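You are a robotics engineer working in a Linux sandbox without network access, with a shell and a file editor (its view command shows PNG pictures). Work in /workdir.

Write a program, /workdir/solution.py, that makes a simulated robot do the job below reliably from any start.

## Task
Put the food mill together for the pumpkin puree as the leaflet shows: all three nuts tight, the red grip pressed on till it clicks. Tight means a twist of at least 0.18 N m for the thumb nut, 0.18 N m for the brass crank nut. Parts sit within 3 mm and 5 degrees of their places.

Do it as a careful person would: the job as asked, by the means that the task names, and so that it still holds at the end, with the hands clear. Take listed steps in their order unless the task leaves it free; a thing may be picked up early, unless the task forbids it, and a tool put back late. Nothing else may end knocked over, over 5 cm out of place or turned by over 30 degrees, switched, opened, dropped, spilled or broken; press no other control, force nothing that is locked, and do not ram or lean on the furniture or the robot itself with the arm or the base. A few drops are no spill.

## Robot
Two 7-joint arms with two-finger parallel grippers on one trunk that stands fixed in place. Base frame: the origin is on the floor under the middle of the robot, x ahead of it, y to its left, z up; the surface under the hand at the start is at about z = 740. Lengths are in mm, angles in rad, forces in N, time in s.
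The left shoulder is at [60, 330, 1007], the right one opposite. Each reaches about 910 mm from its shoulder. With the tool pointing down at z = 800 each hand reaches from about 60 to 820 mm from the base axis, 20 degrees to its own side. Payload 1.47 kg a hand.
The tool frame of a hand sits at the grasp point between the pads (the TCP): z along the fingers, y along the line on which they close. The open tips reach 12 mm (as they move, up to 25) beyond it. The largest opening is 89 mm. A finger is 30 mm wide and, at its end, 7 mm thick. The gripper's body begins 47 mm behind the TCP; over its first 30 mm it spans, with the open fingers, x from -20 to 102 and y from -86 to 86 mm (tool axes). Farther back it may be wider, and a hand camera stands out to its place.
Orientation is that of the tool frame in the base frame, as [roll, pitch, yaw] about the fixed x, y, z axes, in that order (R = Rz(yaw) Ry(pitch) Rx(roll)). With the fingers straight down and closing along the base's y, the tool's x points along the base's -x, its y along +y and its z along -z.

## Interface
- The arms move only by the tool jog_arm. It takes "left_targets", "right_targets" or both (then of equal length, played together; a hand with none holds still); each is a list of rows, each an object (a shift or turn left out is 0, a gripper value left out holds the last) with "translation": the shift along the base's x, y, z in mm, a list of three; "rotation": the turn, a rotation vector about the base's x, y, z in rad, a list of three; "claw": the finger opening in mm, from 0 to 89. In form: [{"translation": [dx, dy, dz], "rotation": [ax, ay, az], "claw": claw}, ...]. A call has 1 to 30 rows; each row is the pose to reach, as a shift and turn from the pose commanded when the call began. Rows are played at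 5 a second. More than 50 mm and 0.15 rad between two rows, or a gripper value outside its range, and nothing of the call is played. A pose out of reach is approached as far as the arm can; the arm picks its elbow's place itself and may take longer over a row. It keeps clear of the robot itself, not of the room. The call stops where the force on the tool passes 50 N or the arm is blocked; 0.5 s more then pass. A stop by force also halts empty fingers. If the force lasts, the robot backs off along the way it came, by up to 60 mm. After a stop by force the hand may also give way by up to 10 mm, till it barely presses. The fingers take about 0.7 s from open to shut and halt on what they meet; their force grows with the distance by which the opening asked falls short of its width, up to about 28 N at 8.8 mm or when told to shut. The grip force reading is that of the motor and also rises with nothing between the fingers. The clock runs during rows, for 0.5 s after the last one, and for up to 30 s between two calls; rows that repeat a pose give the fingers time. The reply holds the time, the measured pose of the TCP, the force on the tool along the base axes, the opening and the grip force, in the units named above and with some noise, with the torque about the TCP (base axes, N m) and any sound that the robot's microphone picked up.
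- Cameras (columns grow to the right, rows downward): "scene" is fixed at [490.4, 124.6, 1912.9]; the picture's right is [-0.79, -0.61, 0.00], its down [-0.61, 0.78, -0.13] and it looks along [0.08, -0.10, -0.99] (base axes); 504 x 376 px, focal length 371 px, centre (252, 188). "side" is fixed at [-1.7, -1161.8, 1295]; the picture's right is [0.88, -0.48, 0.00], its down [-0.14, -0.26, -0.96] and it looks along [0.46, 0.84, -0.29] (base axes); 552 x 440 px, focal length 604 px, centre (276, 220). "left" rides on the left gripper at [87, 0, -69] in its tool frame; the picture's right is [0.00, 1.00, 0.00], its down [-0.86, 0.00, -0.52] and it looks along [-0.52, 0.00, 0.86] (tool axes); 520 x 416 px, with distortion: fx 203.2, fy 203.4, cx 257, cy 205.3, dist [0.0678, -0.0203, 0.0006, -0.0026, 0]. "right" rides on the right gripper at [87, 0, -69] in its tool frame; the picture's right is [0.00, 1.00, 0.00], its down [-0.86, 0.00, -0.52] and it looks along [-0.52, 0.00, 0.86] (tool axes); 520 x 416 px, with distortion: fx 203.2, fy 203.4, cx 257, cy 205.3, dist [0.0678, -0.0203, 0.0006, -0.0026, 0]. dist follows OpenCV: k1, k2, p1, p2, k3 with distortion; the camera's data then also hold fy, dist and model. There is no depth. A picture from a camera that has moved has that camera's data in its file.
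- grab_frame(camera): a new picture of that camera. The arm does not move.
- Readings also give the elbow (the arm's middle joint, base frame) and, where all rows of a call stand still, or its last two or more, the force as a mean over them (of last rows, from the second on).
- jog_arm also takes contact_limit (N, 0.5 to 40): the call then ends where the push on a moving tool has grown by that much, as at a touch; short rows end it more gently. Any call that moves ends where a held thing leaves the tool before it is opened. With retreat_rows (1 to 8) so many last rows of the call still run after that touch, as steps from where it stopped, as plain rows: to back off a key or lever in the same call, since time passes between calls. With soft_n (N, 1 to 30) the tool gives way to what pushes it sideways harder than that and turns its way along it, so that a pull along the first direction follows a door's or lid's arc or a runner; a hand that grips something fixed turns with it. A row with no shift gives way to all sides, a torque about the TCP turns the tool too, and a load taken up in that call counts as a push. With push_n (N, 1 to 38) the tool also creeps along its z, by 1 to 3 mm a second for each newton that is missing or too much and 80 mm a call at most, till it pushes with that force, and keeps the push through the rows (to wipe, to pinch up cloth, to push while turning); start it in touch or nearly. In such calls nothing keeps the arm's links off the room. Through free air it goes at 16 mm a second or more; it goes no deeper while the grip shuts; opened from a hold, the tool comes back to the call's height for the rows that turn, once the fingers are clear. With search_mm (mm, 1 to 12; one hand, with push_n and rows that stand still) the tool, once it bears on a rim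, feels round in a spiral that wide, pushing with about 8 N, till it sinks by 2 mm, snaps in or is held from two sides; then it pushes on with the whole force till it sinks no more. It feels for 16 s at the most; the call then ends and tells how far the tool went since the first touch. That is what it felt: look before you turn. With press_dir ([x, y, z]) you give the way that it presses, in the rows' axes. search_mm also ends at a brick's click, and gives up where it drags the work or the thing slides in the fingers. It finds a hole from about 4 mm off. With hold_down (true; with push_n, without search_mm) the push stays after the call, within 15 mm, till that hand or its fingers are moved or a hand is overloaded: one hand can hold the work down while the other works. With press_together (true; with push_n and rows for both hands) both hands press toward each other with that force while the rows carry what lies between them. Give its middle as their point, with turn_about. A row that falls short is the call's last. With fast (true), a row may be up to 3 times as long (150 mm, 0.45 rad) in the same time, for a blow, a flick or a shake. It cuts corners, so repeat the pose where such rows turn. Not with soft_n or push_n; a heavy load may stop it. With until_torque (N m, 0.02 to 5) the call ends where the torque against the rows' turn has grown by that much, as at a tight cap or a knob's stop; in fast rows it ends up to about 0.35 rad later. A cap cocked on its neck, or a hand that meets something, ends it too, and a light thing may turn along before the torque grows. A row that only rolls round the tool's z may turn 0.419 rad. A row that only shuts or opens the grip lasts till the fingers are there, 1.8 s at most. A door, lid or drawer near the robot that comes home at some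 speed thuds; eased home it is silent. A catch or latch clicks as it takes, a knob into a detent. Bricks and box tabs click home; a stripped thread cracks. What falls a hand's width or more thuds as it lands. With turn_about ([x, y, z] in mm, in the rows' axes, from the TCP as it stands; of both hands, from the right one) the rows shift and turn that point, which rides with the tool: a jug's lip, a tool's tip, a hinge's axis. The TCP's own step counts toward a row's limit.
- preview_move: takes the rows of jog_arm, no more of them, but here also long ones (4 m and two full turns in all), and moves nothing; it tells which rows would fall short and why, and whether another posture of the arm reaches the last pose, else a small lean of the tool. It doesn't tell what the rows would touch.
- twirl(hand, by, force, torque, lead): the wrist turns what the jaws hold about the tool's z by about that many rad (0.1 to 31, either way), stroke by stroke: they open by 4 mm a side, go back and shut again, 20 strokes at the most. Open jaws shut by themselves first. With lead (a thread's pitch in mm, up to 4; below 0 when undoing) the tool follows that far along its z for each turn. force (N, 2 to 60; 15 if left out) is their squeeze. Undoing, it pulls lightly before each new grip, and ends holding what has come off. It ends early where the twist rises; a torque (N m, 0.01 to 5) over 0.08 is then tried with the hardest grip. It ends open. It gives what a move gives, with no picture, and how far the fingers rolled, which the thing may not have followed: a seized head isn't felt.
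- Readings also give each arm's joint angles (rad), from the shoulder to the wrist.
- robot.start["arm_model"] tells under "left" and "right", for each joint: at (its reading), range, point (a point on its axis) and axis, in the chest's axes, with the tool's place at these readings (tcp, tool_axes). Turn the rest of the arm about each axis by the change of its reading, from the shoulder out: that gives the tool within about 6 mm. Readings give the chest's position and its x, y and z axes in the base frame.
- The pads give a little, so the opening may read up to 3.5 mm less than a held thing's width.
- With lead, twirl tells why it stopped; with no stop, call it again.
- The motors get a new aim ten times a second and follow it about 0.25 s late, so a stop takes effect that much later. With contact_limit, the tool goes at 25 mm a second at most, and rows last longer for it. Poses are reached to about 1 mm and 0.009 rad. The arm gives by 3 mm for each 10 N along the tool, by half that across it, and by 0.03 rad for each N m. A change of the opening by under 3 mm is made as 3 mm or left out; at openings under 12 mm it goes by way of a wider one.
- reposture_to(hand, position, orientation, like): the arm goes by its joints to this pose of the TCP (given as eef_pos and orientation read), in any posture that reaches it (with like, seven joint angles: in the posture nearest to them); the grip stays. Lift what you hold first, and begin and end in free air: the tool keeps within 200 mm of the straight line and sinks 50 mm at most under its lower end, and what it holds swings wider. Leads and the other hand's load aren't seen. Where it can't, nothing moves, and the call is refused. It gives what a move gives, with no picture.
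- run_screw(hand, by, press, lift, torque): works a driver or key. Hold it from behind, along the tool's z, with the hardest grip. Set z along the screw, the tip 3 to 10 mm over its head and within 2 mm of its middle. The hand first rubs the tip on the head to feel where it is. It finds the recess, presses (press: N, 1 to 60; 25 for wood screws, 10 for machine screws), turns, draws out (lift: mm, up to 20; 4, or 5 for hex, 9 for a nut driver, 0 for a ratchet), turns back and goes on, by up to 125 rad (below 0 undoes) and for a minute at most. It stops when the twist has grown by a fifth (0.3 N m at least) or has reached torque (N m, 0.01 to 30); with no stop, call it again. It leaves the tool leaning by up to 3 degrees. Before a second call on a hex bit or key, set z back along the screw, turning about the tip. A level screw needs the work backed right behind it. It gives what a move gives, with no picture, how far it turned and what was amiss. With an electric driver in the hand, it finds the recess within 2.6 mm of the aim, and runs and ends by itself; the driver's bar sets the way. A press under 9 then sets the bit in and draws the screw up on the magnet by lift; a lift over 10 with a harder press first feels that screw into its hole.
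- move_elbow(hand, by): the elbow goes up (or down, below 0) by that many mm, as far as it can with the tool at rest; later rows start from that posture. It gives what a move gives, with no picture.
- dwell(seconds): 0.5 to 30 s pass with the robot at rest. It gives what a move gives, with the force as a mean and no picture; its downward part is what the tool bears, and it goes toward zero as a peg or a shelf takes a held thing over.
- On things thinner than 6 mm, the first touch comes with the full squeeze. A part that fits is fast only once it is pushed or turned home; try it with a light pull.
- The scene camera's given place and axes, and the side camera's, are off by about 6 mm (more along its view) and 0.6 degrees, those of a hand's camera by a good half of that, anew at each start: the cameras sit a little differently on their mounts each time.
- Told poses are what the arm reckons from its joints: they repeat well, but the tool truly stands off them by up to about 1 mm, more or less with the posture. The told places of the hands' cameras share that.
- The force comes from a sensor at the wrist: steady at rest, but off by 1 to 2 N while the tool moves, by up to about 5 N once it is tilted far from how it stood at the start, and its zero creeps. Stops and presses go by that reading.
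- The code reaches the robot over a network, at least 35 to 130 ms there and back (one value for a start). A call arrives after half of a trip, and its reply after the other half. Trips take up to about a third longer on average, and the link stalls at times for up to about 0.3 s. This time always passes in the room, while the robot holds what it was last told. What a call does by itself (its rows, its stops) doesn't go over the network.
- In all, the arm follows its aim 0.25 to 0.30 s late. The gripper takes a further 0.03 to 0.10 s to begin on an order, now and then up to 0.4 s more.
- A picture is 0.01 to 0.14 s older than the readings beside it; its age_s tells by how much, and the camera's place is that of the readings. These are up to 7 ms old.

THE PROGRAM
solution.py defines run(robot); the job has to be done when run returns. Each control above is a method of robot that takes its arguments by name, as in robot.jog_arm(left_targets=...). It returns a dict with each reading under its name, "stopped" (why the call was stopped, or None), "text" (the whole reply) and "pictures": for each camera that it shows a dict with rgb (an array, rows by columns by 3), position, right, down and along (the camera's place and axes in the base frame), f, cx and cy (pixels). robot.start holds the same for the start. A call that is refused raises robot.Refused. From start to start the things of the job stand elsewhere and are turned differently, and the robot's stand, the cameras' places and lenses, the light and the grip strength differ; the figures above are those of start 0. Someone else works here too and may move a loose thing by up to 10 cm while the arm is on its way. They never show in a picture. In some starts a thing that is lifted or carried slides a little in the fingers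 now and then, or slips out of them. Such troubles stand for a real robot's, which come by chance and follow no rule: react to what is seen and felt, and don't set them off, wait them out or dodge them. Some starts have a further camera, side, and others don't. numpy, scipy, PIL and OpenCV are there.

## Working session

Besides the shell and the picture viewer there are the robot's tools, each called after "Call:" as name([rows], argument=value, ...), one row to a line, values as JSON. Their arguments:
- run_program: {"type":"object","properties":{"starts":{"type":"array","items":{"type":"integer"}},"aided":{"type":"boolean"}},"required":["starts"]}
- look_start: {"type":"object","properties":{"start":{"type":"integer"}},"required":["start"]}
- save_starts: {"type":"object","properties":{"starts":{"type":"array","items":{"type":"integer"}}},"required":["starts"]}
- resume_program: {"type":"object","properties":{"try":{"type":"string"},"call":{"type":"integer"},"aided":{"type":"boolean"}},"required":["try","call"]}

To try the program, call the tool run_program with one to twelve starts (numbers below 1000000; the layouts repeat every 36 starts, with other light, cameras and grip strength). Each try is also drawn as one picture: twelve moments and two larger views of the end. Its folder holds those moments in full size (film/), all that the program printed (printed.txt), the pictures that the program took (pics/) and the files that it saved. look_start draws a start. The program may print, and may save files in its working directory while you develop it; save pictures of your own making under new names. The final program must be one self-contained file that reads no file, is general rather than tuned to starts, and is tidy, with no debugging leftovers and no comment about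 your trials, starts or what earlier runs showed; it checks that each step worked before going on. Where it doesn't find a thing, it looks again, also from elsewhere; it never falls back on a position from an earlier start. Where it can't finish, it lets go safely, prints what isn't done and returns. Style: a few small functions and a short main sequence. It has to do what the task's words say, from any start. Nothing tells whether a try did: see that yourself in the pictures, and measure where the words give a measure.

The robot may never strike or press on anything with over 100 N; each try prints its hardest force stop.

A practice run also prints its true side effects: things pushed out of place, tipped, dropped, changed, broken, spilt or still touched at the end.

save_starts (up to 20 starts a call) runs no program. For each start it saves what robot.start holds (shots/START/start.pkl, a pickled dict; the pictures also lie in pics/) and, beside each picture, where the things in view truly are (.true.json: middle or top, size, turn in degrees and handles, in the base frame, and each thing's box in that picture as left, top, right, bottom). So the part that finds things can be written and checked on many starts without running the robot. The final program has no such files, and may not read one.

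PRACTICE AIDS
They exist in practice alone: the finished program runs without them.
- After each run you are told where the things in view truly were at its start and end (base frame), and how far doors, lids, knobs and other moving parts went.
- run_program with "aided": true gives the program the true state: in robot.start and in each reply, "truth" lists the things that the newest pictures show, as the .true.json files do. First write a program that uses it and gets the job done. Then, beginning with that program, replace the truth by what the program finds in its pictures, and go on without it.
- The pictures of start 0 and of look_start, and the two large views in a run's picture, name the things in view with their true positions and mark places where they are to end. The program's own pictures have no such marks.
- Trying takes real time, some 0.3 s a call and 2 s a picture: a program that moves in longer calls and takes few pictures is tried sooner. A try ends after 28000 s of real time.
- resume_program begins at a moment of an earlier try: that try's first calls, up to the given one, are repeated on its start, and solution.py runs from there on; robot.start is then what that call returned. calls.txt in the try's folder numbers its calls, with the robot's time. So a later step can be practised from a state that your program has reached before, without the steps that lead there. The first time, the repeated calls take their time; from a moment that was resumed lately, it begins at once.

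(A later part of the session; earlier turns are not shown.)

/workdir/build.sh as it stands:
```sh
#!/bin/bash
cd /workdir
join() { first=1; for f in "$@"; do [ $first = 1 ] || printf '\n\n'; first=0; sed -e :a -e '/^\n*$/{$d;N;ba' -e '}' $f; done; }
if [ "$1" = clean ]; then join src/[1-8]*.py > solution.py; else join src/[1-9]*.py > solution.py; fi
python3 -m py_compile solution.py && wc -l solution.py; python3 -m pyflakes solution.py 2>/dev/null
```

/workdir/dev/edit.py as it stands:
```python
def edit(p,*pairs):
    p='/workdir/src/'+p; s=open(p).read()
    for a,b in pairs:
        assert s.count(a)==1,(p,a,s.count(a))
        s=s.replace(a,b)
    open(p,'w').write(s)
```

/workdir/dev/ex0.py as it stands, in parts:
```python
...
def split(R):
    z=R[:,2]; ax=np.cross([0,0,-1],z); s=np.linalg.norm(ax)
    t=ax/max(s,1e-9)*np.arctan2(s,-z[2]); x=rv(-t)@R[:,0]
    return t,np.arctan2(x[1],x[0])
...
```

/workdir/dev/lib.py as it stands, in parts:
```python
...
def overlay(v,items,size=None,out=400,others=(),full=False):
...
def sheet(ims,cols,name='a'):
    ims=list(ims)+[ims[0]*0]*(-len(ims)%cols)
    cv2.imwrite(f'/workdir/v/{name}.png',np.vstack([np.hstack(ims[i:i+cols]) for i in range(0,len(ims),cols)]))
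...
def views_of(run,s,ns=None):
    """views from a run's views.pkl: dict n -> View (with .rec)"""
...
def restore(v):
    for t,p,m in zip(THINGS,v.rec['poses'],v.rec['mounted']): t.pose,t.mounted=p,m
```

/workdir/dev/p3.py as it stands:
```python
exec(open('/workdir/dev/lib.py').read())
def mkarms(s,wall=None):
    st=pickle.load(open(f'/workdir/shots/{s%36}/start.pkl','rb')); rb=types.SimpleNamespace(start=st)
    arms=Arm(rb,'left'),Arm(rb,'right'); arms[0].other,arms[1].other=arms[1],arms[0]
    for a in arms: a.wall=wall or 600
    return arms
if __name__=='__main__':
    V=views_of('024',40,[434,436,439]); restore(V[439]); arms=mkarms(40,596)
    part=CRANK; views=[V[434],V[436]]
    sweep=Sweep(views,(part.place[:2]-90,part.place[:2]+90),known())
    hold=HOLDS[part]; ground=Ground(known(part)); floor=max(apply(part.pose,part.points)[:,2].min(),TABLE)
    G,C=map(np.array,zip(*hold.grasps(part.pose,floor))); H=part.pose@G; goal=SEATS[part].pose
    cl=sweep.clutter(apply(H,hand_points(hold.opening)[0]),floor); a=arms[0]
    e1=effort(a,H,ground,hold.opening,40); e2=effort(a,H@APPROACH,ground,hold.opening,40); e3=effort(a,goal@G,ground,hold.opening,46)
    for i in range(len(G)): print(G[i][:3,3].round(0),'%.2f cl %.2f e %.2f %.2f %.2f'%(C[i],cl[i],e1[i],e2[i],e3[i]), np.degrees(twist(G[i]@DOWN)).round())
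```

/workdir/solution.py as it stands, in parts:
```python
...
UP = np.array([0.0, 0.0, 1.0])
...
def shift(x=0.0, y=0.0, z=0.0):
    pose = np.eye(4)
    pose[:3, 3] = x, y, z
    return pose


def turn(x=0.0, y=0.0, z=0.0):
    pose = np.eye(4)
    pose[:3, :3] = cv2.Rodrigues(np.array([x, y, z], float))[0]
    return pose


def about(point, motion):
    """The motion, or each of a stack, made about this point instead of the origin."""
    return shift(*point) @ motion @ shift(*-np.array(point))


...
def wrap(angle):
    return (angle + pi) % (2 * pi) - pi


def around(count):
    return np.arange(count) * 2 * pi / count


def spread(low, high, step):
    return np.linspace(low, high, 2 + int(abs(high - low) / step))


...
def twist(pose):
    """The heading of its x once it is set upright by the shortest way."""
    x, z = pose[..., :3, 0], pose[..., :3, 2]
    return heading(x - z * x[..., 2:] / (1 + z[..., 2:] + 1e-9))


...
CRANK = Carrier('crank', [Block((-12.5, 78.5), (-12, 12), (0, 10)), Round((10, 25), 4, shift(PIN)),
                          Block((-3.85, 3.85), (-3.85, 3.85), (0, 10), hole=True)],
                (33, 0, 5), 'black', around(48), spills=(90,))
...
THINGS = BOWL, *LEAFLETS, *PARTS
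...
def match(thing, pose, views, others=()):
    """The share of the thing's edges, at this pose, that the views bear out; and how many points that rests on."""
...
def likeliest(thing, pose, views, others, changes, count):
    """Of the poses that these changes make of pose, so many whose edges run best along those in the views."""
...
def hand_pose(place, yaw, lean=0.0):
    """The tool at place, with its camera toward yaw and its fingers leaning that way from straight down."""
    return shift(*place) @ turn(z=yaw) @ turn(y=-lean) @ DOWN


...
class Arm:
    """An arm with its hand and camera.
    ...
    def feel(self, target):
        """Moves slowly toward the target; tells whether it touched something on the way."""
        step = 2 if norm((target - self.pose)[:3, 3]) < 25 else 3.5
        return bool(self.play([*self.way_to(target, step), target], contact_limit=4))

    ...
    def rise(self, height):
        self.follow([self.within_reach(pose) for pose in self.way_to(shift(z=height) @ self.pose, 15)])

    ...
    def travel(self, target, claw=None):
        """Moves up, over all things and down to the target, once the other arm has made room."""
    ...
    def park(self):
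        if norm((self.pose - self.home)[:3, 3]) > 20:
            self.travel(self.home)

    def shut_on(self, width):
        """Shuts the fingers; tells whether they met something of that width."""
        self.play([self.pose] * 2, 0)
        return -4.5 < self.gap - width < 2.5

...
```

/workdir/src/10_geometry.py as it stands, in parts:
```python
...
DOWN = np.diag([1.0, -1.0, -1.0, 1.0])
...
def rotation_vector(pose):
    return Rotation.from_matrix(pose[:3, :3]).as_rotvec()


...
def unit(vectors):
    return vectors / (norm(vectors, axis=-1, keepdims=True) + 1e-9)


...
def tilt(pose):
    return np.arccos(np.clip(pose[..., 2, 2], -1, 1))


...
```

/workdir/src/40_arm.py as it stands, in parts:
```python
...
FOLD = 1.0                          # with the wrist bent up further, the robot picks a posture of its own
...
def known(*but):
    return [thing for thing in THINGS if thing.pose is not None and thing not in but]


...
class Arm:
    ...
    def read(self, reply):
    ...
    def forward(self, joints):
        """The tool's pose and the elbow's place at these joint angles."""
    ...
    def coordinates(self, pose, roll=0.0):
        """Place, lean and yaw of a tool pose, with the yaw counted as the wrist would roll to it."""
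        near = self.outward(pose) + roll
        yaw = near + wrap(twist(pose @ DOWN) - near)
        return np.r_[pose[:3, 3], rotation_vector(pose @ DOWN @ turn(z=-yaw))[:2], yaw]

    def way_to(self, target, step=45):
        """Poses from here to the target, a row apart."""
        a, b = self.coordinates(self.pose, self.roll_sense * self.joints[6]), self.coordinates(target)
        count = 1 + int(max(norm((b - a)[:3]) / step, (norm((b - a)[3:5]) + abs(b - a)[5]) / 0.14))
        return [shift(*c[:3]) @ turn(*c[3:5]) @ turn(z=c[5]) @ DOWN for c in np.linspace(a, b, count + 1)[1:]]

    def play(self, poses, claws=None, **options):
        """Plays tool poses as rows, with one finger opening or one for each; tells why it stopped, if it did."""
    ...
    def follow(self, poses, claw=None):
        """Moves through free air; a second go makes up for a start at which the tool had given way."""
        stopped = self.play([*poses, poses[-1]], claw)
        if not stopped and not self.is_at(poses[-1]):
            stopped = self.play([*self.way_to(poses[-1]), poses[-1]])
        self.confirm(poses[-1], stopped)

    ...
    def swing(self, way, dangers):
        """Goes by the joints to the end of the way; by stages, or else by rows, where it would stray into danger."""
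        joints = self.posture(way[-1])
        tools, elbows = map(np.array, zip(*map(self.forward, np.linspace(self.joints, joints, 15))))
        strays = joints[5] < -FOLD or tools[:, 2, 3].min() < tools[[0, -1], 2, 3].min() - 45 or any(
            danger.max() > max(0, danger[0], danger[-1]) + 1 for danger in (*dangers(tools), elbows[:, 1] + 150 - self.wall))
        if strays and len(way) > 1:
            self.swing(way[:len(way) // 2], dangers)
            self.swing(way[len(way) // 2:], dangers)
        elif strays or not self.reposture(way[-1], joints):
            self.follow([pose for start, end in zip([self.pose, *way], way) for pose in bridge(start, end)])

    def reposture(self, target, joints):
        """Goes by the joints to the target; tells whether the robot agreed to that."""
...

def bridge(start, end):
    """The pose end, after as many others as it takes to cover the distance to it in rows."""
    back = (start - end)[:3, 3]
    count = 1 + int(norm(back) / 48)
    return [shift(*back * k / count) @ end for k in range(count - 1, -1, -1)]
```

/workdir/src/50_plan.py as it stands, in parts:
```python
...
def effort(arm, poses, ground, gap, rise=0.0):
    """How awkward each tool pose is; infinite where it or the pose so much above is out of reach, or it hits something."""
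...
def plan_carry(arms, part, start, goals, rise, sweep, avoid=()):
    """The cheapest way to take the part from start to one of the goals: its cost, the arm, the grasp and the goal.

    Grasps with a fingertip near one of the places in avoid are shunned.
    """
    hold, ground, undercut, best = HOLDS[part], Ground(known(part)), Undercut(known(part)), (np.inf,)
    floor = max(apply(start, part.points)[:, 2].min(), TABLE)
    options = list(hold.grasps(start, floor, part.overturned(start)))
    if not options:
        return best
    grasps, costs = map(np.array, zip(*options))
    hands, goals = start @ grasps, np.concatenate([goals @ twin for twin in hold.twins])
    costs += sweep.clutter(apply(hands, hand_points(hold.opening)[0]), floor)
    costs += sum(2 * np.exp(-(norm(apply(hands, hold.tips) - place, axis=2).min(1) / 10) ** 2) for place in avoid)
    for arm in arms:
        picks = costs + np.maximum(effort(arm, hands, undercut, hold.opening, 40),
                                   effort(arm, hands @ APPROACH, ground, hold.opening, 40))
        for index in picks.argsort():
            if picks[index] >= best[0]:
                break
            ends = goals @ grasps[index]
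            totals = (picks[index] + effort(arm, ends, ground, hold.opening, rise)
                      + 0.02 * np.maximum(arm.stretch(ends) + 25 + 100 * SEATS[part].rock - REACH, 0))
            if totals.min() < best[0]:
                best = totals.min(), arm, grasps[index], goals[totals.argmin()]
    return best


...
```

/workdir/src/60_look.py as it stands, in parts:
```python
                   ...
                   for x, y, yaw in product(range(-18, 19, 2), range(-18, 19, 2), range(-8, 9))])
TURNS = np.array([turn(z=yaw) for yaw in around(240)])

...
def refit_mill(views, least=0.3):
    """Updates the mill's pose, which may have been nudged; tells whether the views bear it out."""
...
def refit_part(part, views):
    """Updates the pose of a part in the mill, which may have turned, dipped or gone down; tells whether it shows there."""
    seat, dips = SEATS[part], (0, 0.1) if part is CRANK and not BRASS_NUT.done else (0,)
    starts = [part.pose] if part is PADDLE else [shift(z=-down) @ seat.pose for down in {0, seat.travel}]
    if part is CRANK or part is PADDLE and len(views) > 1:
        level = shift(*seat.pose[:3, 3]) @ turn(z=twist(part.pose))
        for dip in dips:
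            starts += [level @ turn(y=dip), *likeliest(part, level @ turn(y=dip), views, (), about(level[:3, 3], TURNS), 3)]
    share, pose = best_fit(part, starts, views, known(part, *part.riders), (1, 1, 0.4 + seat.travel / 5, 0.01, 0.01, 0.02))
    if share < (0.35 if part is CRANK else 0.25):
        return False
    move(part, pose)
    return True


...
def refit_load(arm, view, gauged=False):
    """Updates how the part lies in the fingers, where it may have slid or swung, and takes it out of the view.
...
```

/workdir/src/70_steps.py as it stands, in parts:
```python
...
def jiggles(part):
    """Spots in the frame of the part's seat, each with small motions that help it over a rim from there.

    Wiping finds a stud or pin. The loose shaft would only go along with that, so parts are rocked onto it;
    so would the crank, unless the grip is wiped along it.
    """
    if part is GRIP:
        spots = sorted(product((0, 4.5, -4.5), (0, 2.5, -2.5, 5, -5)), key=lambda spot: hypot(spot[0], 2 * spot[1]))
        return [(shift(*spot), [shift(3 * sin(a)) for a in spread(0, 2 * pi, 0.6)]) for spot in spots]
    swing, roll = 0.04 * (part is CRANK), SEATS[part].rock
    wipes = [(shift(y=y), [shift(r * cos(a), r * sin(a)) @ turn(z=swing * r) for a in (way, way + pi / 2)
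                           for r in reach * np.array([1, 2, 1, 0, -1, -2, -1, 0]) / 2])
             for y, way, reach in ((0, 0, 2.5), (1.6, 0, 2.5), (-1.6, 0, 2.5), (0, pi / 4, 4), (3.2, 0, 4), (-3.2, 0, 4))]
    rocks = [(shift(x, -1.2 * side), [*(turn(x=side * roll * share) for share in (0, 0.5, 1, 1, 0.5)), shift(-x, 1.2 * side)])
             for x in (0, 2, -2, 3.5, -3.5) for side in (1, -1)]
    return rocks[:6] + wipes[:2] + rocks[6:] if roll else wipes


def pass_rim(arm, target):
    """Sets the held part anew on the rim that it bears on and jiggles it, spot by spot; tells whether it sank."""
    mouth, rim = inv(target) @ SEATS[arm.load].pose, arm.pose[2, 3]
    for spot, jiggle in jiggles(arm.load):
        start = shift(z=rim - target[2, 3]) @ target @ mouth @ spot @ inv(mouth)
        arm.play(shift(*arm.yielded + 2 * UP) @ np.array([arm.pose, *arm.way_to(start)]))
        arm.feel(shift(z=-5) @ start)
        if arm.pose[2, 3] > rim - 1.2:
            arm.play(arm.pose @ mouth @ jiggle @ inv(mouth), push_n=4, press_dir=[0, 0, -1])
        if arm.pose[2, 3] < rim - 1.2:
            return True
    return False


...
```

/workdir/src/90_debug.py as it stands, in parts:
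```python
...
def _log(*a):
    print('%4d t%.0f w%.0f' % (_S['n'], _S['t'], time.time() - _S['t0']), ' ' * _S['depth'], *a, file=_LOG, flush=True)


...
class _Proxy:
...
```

```bash
cd /workdir && head -20 runs/039_start13/printed.txt
```

```text
True
CASE [655.3, -51, 942.2]
 start ok [ 0.37  0.34  0.1   1.93  1.63  0.21 -1.83] t31.2
 like [ 0.47  0.29  0.01  2.31 -0.15 -0.42  0.1 ] REF it found no way there; nothing moved
 nolike ok [ 1.26  0.34 -0.68  1.98  2.34  0.12 -2.15] t33.2
 start ok [ 0.33  0.34  0.15  1.92  1.64  0.2  -1.85] t37.2
  step [636.37 -39.17 942.63] [ 0.18  0.41  0.06  2.01 -1.17 -0.39  0.84] ok [ 0.18  0.41  0.05  2.01 -1.18 -0.38  0.85] t42.8
  step [617.43 -27.33 943.67] [ 0.3   0.33  0.06  2.21 -0.6  -0.39  0.39] ok [ 0.31  0.33  0.04  2.21 -0.62 -0.39  0.41] t44.3
  step [598.5 -15.5 944.7] [ 0.47  0.29  0.01  2.31 -0.15 -0.42  0.1 ] ok [ 0.48  0.28  0.01  2.31 -0.14 -0.42  0.09] t45.7
  step [598.5 -15.5 944.7] [ 0.47  0.29  0.01  2.31 -0.15 -0.42  0.1 ] ok [ 0.47  0.28  0.02  2.31 -0.14 -0.42  0.09] t46.6
 home ok [ 0.   -0.8  -0.    2.42 -0.    1.51  0.  ] t50.0
CASE [591.8, -134, 964]
 start ok [ 0.46  0.18  0.05  2.52  0.42 -0.67 -0.21] t55.4
 like [ 0.68  0.04 -0.01  2.25 -1.07  0.26 -0.02] REF it found no way there; nothing moved
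 nolike REF it found no way there; nothing moved
  step [563.9  -83.11 964.26] [ 0.73  0.14 -0.02  2.43  0.84 -0.52 -0.92] ok [ 0.7   0.14  0.01  2.44  0.83 -0.53 -0.92] t57.4
  step [542.9  -44.94 964.61] [ 0.85  0.16 -0.01  2.27  1.35 -0.46 -1.67] ok [ 0.87  0.15 -0.03  2.27  1.34 -0.45 -1.67] t59.1
  step [521.9   -6.77 964.95] [ 0.57  0.02 -0.    2.27 -1.39  0.2   0.54] REF it found no way there; nothing moved
  step [500.9  31.4 965.3] [ 0.68  0.04 -0.01  2.25 -1.07  0.26 -0.02] REF it found no way there; nothing moved
  step [500.9  31.4 965.3] [ 0.68  0.04 -0.01  2.25 -1.07  0.26 -0.02] REF it found no way there; nothing moved
```

```bash
cd /workdir && cat > dev/r2.py <<'EOF'
exec(open('/workdir/dev/p3.py').read().split("if __name__")[0])
H=[0,-0.8,0,2.42,0,1.51,0]
L=[('ok',[0.33,0.34,0.15,1.92,1.64,0.2,-1.85],[0.18,0.41,0.05,2.01,-1.18,-0.38,0.85]),
('ok',[0.46,0.18,0.05,2.52,0.42,-0.67,-0.21],[0.7,.14,0,2.44,.83,-.53,-.92]),
('ok',[0.47,0.28,0.02,2.31,-0.14,-0.42,0.09],H),
('ok',H,[0.37,0.34,0.1,1.93,1.63,0.21,-1.83]),
('ok',H,[0.46,0.18,0.05,2.52,0.42,-0.67,-0.21]),
('ok',[0.37,0.34,0.1,1.93,1.63,0.21,-1.83],[1.26,0.34,-0.68,1.98,2.34,0.12,-2.15]),
('ok',[0.87,0.15,-0.03,2.27,1.34,-0.45,-1.67],[0.95,-0.07,0.05,2.72,0.92,-0.42,-0.53]),
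('ok',[0.95,-0.07,0.05,2.72,0.92,-0.42,-0.53],[0.45,0.28,0.05,2.31,-0.12,-0.41,0.07]),
('REF',[0.37,0.34,0.1,1.93,1.63,0.21,-1.83],[0.47,0.29,0.01,2.31,-0.15,-0.42,0.1]),
('REF',[0.46,0.18,0.05,2.52,0.42,-0.67,-0.21],[0.68,0.04,-0.01,2.25,-1.07,0.26,-0.02]),
('REF',[0.87,0.15,-0.03,2.27,1.34,-0.45,-1.67],[0.57,0.02,0,2.27,-1.39,0.2,0.54]),
('REF',[0.87,0.15,-0.03,2.27,1.34,-0.45,-1.67],[0.68,0.04,-0.01,2.25,-1.07,0.26,-0.02]),
('REF',[0.87,0.15,-0.03,2.27,1.34,-0.45,-1.67],H),
('REF',[0.95,-0.07,0.05,2.72,0.92,-0.42,-0.53],H),
('REF',[0.3,-0.1,0.1,2.3,0.2,0.7,0],[0.99,-0.06,0.01,2.72,0.94,-0.42,-0.55]),
('REF',[0,0.9,0,1,0.2,1.1,1.4],[0.63,0.87,0,0.82,0,1.44,-0.94]),
('REF',[-0.8,0.6,1,1.9,2,-0.5,-2.1],[0.48,0.43,0.05,1.68,0.87,0.63,1.44]),
('ok',[0.7,0.3,0.1,2.,0.3,0.5,-1.8],[0.6,0.2,0.1,2.1,0.8,0.5,-1.2]),
]
arm=mkarms(13,560)[1]
for r,a,b in L:
    T=np.array([arm.forward(x)[0] for x in np.linspace(a,b,21)]); up=T[:,2,:3]
    ang=lambda u,v: np.degrees(np.arccos(np.clip(u@v,-1,1)))
    rot=lambda A,B: np.degrees(norm(rotation_vector(A@inv(B))))
    p,q=T[0,:3,3],T[-1,:3,3]; d=norm(np.cross(T[:,:3,3]-p,unit(q-p)),axis=1).max()
    print(r,'tip end %.0f max %.0f detour %.0f | lean %.0f %.0f max %.0f min %.0f | rot end %.0f detour %.0f | dev %.0f sink %.0f'%(ang(up[-1],up[0]),ang(up,up[0]).max(),(ang(up,up[0])+ang(up,up[-1])).max()-ang(up[-1],up[0]),
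      *np.degrees([tilt(T[0]@DOWN),tilt(T[-1]@DOWN),tilt(T@DOWN).max(),tilt(T@DOWN).min()]),rot(T[0],T[-1]),max(rot(t,T[0])+rot(t,T[-1]) for t in T)-rot(T[0],T[-1]),d,T[[0,-1],2,3].min()-T[:,2,3].min()))
EOF
export OMP_NUM_THREADS=1; python3 dev/r2.py
```

```text
ok tip end 0 max 11 detour 22 | lean 53 53 max 56 min 47 | rot end 4 detour 30 | dev 39 sink 0
ok tip end 22 max 22 detour 0 | lean 62 57 max 62 min 57 | rot end 26 detour 0 | dev 3 sink 0
ok tip end 55 max 55 detour 0 | lean 56 1 max 56 min 1 | rot end 63 detour 1 | dev 92 sink 0
ok tip end 52 max 54 detour 12 | lean 1 52 max 55 min 1 | rot end 66 detour 15 | dev 108 sink 0
ok tip end 61 max 61 detour 1 | lean 1 62 max 62 min 1 | rot end 63 detour 2 | dev 29 sink 0
ok tip end 3 max 3 detour 0 | lean 52 56 max 56 min 52 | rot end 11 detour 0 | dev 13 sink 10
ok tip end 32 max 32 detour 0 | lean 53 47 max 53 min 47 | rot end 35 detour 0 | dev 6 sink 0
ok tip end 8 max 8 detour 0 | lean 47 55 max 55 min 47 | rot end 9 detour 0 | dev 24 sink 0
REF tip end 3 max 11 detour 21 | lean 52 55 max 55 min 44 | rot end 12 detour 19 | dev 44 sink 18
REF tip end 61 max 61 detour 0 | lean 62 43 max 62 min 41 | rot end 82 detour 6 | dev 25 sink 8
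REF tip end 14 max 14 detour 16 | lean 53 48 max 57 min 45 | rot end 19 detour 23 | dev 78 sink 0
REF tip end 27 max 27 detour 8 | lean 53 43 max 56 min 41 | rot end 38 detour 15 | dev 67 sink 0
REF tip end 52 max 52 detour 28 | lean 53 1 max 53 min 1 | rot end 76 detour 23 | dev 86 sink 0
REF tip end 46 max 46 detour 9 | lean 47 1 max 47 min 1 | rot end 54 detour 9 | dev 61 sink 0
REF tip end 33 max 33 detour 4 | lean 16 46 max 46 min 16 | rot end 35 detour 4 | dev 42 sink 0
REF tip end 14 max 15 detour 6 | lean 13 1 max 13 min 1 | rot end 175 detour 0 | dev 32 sink 0
REF tip end 74 max 75 detour 34 | lean 34 43 max 54 min 34 | rot end 100 detour 16 | dev 111 sink 0
ok tip end 34 max 34 detour 1 | lean 23 34 max 34 min 23 | rot end 65 detour 0 | dev 1 sink 0
```

```bash
cd /workdir && cat > dev/ins.py <<'EOF'
import re,glob,sys,collections
import numpy as np
from scipy.spatial.transform import Rotation as R
S=collections.defaultdict(list)
for f in sorted(glob.glob('runs/0[23][0-9]_start*/log.txt')):
    if int(f[5:8])<27: continue
    part=None; st=0
    for l in open(f):
        if '> pick' in l: part=l.split('> pick ')[1].strip().replace('first ','').replace('second ','')
        if '> insert' in l: st=1; rim=0; nc=0
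        m=re.search(r' \. [lr] .*?\[([-\d. ]+)\] \[([-\d. ]+)\] F',l)
        if m: o=[float(x) for x in m.group(2).split()]
        if st==1 and 'look ' in l: down=-R.from_euler('xyz',o,degrees=True).as_matrix()[2,0]; st=2
        if st and '> pass_rim' in l: rim+=1
        if st and 'caught False' in l: nc+=1
        if st==2 and ('= insert' in l or 'FAILED in insert' in l):
            k='down>.35' if down>.35 else 'up>.7' if down<-.7 else 'level'
            S[part,k].append(('F' if 'FAILED' in l else 'n' if nc else 'r' if rim else '.')); st=0
        if 'FAILED in insert' in l: st=0
for k in sorted(S): print(k,''.join(S[k]))
EOF
python3 dev/ins.py
```

```text
('brass nut', 'level') .....r.......r..r......rnr.....
('brass nut', 'up>.7') F..
('crank', 'level') .....r.......rFF.rr.....r.......r..
('cross bar', 'level') rrr...rr.rr..r.r.rrr...r.r..rrr...r.r
('paddle', 'level') ......................................
('red grip', 'down>.35') rrrrrFFFrFFFFFFFF
('red grip', 'level') F.
('red grip', 'up>.7') ..rrrr....rr..r...F.nF
('sieve disc', 'level') ....................................
('sleeve', 'level') .....rrr..rr...r.r..r.rrrrrr.rF.....rr
('sleeve', 'up>.7') r
('thumb nut', 'down>.35') .
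('thumb nut', 'level') .....rr..rr..r..........rr.r.........r.r.rrr.r..............r.r.......
('thumb nut', 'up>.7') ..r
```

```bash
cd /workdir && cat > /tmp/e.py <<'EOF'
exec(open('dev/edit.py').read())
edit('40_arm.py',
("""        a, b = self.coordinates(self.pose, self.roll_sense * self.joints[6]), self.coordinates(target)
""","""        roll = self.roll_sense * (self.joints[6] + self.joints[4] * cos(self.joints[5]))
        a, b = self.coordinates(self.pose, roll), self.coordinates(target)
"""),
('''        """Goes by the joints to the end of the way; by stages, or else by rows, where it would stray into danger."""''',
 '''        """Goes by the joints to the end of the way; by stages, or else by rows, where that is refused or unsafe."""'''),
("""        strays = joints[5] < -FOLD or tools[:, 2, 3].min() < tools[[0, -1], 2, 3].min() - 45 or any(
            danger.max() > max(0, danger[0], danger[-1]) + 1 for danger in (*dangers(tools), elbows[:, 1] + 150 - self.wall))
        if strays and len(way) > 1:
            self.swing(way[:len(way) // 2], dangers)
            self.swing(way[len(way) // 2:], dangers)
        elif strays or not self.reposture(way[-1], joints):
            self.follow([pose for start, end in zip([self.pose, *way], way) for pose in bridge(start, end)])
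""","""        sinks = tools[:, 2, 3].min() < tools[[0, -1], 2, 3].min() - 45
        strays = any(danger.max() > max(0, danger[0], danger[-1]) + 1
                     for danger in (*dangers(tools), elbows[:, 1] + 150 - self.wall))
        if joints[5] > -FOLD and not (sinks or strays) and self.reposture(way[-1], joints):
            return
        if len(way) > 1:
            self.swing(way[:len(way) // 2], dangers)
            self.swing(way[len(way) // 2:], dangers)
        else:
            self.raise_elbow()
            self.follow(self.way_to(way[0]))

    def raise_elbow(self):
        \"\"\"Rows that pass a straight wrist swing the elbow aside, toward the wall or the table; this undoes that.\"\"\"
        if abs(self.joints[2]) > 0.5:
            with suppress(self.robot.Refused):
                self.read(self.robot.move_elbow(hand=self.side, by=200))
"""),
('''

def bridge(start, end):
    """The pose end, after as many others as it takes to cover the distance to it in rows."""
    back = (start - end)[:3, 3]
    count = 1 + int(norm(back) / 48)
    return [shift(*back * k / count) @ end for k in range(count - 1, -1, -1)]
''',''))
edit('50_plan.py',
("""            totals = (picks[index] + effort(arm, ends, ground, hold.opening, rise)
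""","""            blind = np.maximum(-ends[:, 2, 0] - 0.35, 0)        # a camera under the hand does not see the seat
            totals = (picks[index] + effort(arm, ends, ground, hold.opening, rise) + 15 * blind
"""))
edit('60_look.py',
("TURNS = np.array([turn(z=yaw) for yaw in around(240)])","TURNS = np.array([turn(z=yaw) for yaw in sorted(wrap(around(240)), key=abs)])"),
('''    """Updates the pose of a part in the mill, which may have turned, dipped or gone down; tells whether it shows there."""
''','''    """Updates the pose of a part in the mill, which may have turned, dipped or gone down; tells whether it shows there.

    A single view is trusted with small turns only.
    """
'''),
("""        for dip in dips:
            starts += [level @ turn(y=dip), *likeliest(part, level @ turn(y=dip), views, (), about(level[:3, 3], TURNS), 3)]
""","""        turns = about(level[:3, 3], TURNS if len(views) > 1 else TURNS[:41])
        for dip in dips:
            starts += [level @ turn(y=dip), *likeliest(part, level @ turn(y=dip), views, (), turns, 3)]
"""))
edit('70_steps.py',
("""        spots = sorted(product((0, 4.5, -4.5), (0, 2.5, -2.5, 5, -5)), key=lambda spot: hypot(spot[0], 2 * spot[1]))
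        return [(shift(*spot), [shift(3 * sin(a)) for a in spread(0, 2 * pi, 0.6)]) for spot in spots]
""","""        return [(shift(y=y), [shift(5 * sin(a)) for a in spread(0, 2 * pi, 0.45)]) for y in (0, 1.5, -1.5, 3, -3, 4.5, -4.5)]
"""),
("""        arm.play(shift(*arm.yielded + 2 * UP) @ np.array([arm.pose, *arm.way_to(start)]))
""","""        arm.play(shift(*arm.yielded + 3.5 * UP) @ np.array([arm.pose, arm.pose, *arm.way_to(start)]))
"""))
EOF
python3 /tmp/e.py; ./build.sh; grep -n "bridge" solution.py
grep -E "look|refit_part|NOTC|caught" runs/037_start83/log.txt | awk '$1>660 && $1<720' | cut -c1-130
cat > dev/c1.py <<'EOF'
exec(open('/workdir/dev/lib.py').read())
run,s,ns=sys.argv[1:4]; ns=eval(ns); V=views_of(run,s,ns); ims=[]
for n in ns:
    v=V[n]; restore(v)
    if v.rec['load']:
        a=v.arm; a.load=THINGS[v.rec['load']]; refit_load(a,v)
    refit_mill([v]); b=np.degrees(twist(CRANK.pose)); r=refit_part(CRANK,[v]); print(n,b.round(1),r,np.degrees(twist(CRANK.pose)).round(1),match(CRANK,CRANK.pose,[v],known(CRANK)))
    ims.append(overlay(v,[(CRANK,CRANK.pose)],260,400,known(CRANK)))
sheet(ims,3)
EOF
```

```text
2003 solution.py
 664 t1017 w2682     look right
 664 t1017 w2684     = refit_part True m0.53/46 crank [609.7 -96.2 876. ] y-93.6 t0.1
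 666 t1021 w2692     look right
 666 t1021 w2693     = refit_part True m0.53/45 crank [610.3 -96.2 875.9] y-92.5 t0.1
 695 t1075 w2845     > caught 
 698 t1079 w2852     = caught False red grip
 700 t1080 w2856     look right
 700 t1080 w2858     = refit_part False m0.19/92 crank [610.5 -96.6 875.9] y-92.5 t0.1
 702 t1084 w2863     look right
 702 t1084 w2864     = refit_part False m0.22/112 crank [610.1 -96.6 875.9] y-92.5 t0.1
 704 t1088 w2870     > caught 
 707 t1092 w2875     = caught False red grip
 709 t1093 w2879     look right
 709 t1093 w2879     = refit_part False m0.16/105 crank [610.1 -96.7 875.9] y-92.5 t0.1
 711 t1096 w2884     look right
 711 t1096 w2885     = refit_part False m0.17/113 crank [610.3 -96.3 875.9] y-92.5 t0.1
 713 t1100 w2893     > caught 
 716 t1104 w2900     = caught False red grip
```

```bash
cd /workdir && export OMP_NUM_THREADS=1; python3 dev/c1.py 037 85 713,728,777; python3 dev/c1.py 037 84 665,699,701; python3 dev/c1.py 037 83 664,666,700,702,709,711
```

```text
713 -87.1 True -92.6 (np.float64(0.40589199837195833), 95)
728 -93.3 False -93.3 (np.float64(0.17721692483037346), 113)
777 -84.6 True -88.6 (np.float64(0.3988713188079072), 107)
665 -93.9 True -93.9 (np.float64(0.6080480143972736), 56)
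699 -93.9 True -81.9 (np.float64(0.4577381318597484), 26)
701 -84.5 True -81.3 (np.float64(0.5260809818843808), 48)
664 -92.2 True -93.6 (np.float64(0.5338900052460277), 46)
666 -93.6 True -92.5 (np.float64(0.5280633586124339), 45)
700 -92.5 True -80.8 (np.float64(0.3656265911957147), 16)
702 -92.5 True -80.5 (np.float64(0.4087760285365171), 19)
709 -92.5 False -92.5 (np.float64(0.06530285341877974), 49)
711 -92.5 True -80.4 (np.float64(0.40644046054630223), 21)
```

View /workdir/v/a.png

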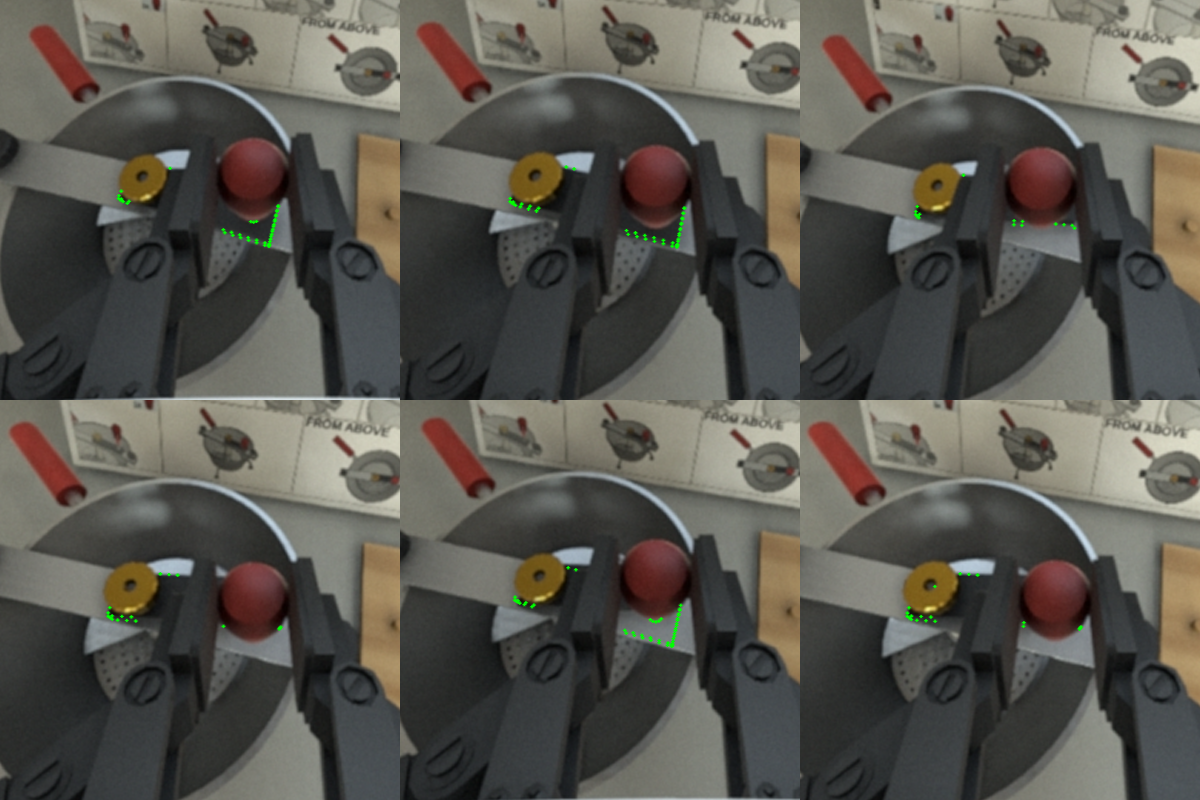

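```bash
cd /workdir && cat > dev/rep_main3.py <<'EOF'


def P(p,o):
    M=shift(*p); M[:3,:3]=Rotation.from_euler('xyz',o,degrees=True).as_matrix(); return M
C=[(0,6,[623.8,389.2,868.5],[174.7,-34.7,9],[-0.8,0.6,1,1.9,2,-0.5,-2.1],[619.8,-70,968.9],[163.7,40.1,82.3]),
(0,6,[623.8,389.2,868.5],[174.7,-34.7,9],[-0.8,0.6,1,1.9,2,-0.5,-2.1],[619.8,-70,968.9],[180,-60,-40]),
(1,13,[655.3,-51,942.2],[180,-52.6,43.5],[0.4,0.3,0.1,1.9,1.6,0.2,-1.8],[598.5,-15.5,944.7],[-179.5,-55.6,31.8]),
(1,11,[591.8,-134,964],[179.5,-62.7,13.2],[0.5,0.2,0,2.5,0.4,-0.7,-0.2],[400,207,900],[166.1,18.3,-178.9]),
(1,26,[474,-136.1,934.5],[-172.2,-10.5,16.9],[0.3,-0.1,0.1,2.3,0.2,0.7,0],[413.4,-30.6,912],[-180,-46.1,30.3])]
def run(robot):
    robot=_Proxy(robot)
    arms = left, right = Arm(robot, 'left'), Arm(robot, 'right')
    left.other, right.other = right, left
    for a in arms: a.wall=590; a.park()
    for arm,(x,y,z) in ((right,(705,-199,775)),(left,(526,419,767))):
        arm.travel(hand_pose((x,y,900),0),45); arm.follow(arm.way_to(hand_pose((x,y,800),0))); arm.feel(hand_pose((x,y,z),0)); print(arm.shut_on(24.5)); arm.rise(150); arm.park()
    for i,s,p,o,q,p2,o2 in C:
        arm=arms[i]; S,T=P(p,o),P(p2,o2); _log('CASE',p)
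        try:
            arm.travel(S); _log('START',arm.reposture(S,np.array(q,float)))
            arm.travel(T); _log('THERE'); arm.park()
        except Failed as e: _log('FAILED',e)
EOF
./build.sh; cat dev/rep_main3.py >> solution.py
```

```text
2003 solution.py
```

Call:
run_program(starts=[13], aided=true)

```text
start 13: the program ran to its end; ended at 185 s after 207 calls; force stops 0; side effects: ml crank is still touched; ml nut0 is still touched; picture: runs/040_start13/film.png
truly, at the start (base frame, mm): food mill bowl middle [627.0, 14.0, 806.0], turned -90.0 degrees; sieve disc middle [663.0, 227.0, 750.0], turned -75.0 degrees; mill paddle middle [470.0, -242.0, 802.0], turned -146.0 degrees; bearing sleeve middle [584.0, -269.0, 771.0], turned -48.0 degrees; cross bar middle [726.0, 412.0, 758.0], turned -2.0 degrees; mill crank middle [526.0, 419.0, 752.0], turned -179.0 degrees; thumb nut middle [705.0, -199.0, 755.0], turned 146.0 degrees; thumb nut middle [792.0, -250.0, 747.0], turned 93.0 degrees; brass crank nut middle [894.0, -245.0, 747.0], turned 118.0 degrees; crank grip middle [463.0, 139.0, 753.0], turned 128.0 degrees; mill parts board middle [579.0, -230.0, 750.0], turned -98.0 degrees; clear panel cover middle [605.0, -395.0, 768.0], turned 0.0 degrees
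truly, at the end (base frame, mm): food mill bowl middle [627.0, 14.0, 806.0], turned -90.0 degrees; sieve disc middle [663.0, 227.0, 750.0], turned -75.0 degrees; mill paddle middle [470.0, -242.0, 802.0], turned -146.0 degrees; bearing sleeve middle [584.0, -269.0, 771.0], turned -48.0 degrees; cross bar middle [726.0, 412.0, 758.0], turned -2.0 degrees; mill crank middle [310.0, 330.0, 1045.0], turned 180.0 degrees; thumb nut middle [310.0, -331.0, 1040.0], turned 147.0 degrees; thumb nut middle [792.0, -250.0, 747.0], turned 93.0 degrees; brass crank nut middle [894.0, -245.0, 747.0], turned 118.0 degrees; crank grip middle [463.0, 139.0, 753.0], turned 128.0 degrees; clear panel cover middle [605.0, -395.0, 768.0], turned 0.0 degrees; mill parts board middle [579.0, -230.0, 750.0], turned -98.0 degrees
True
True
```

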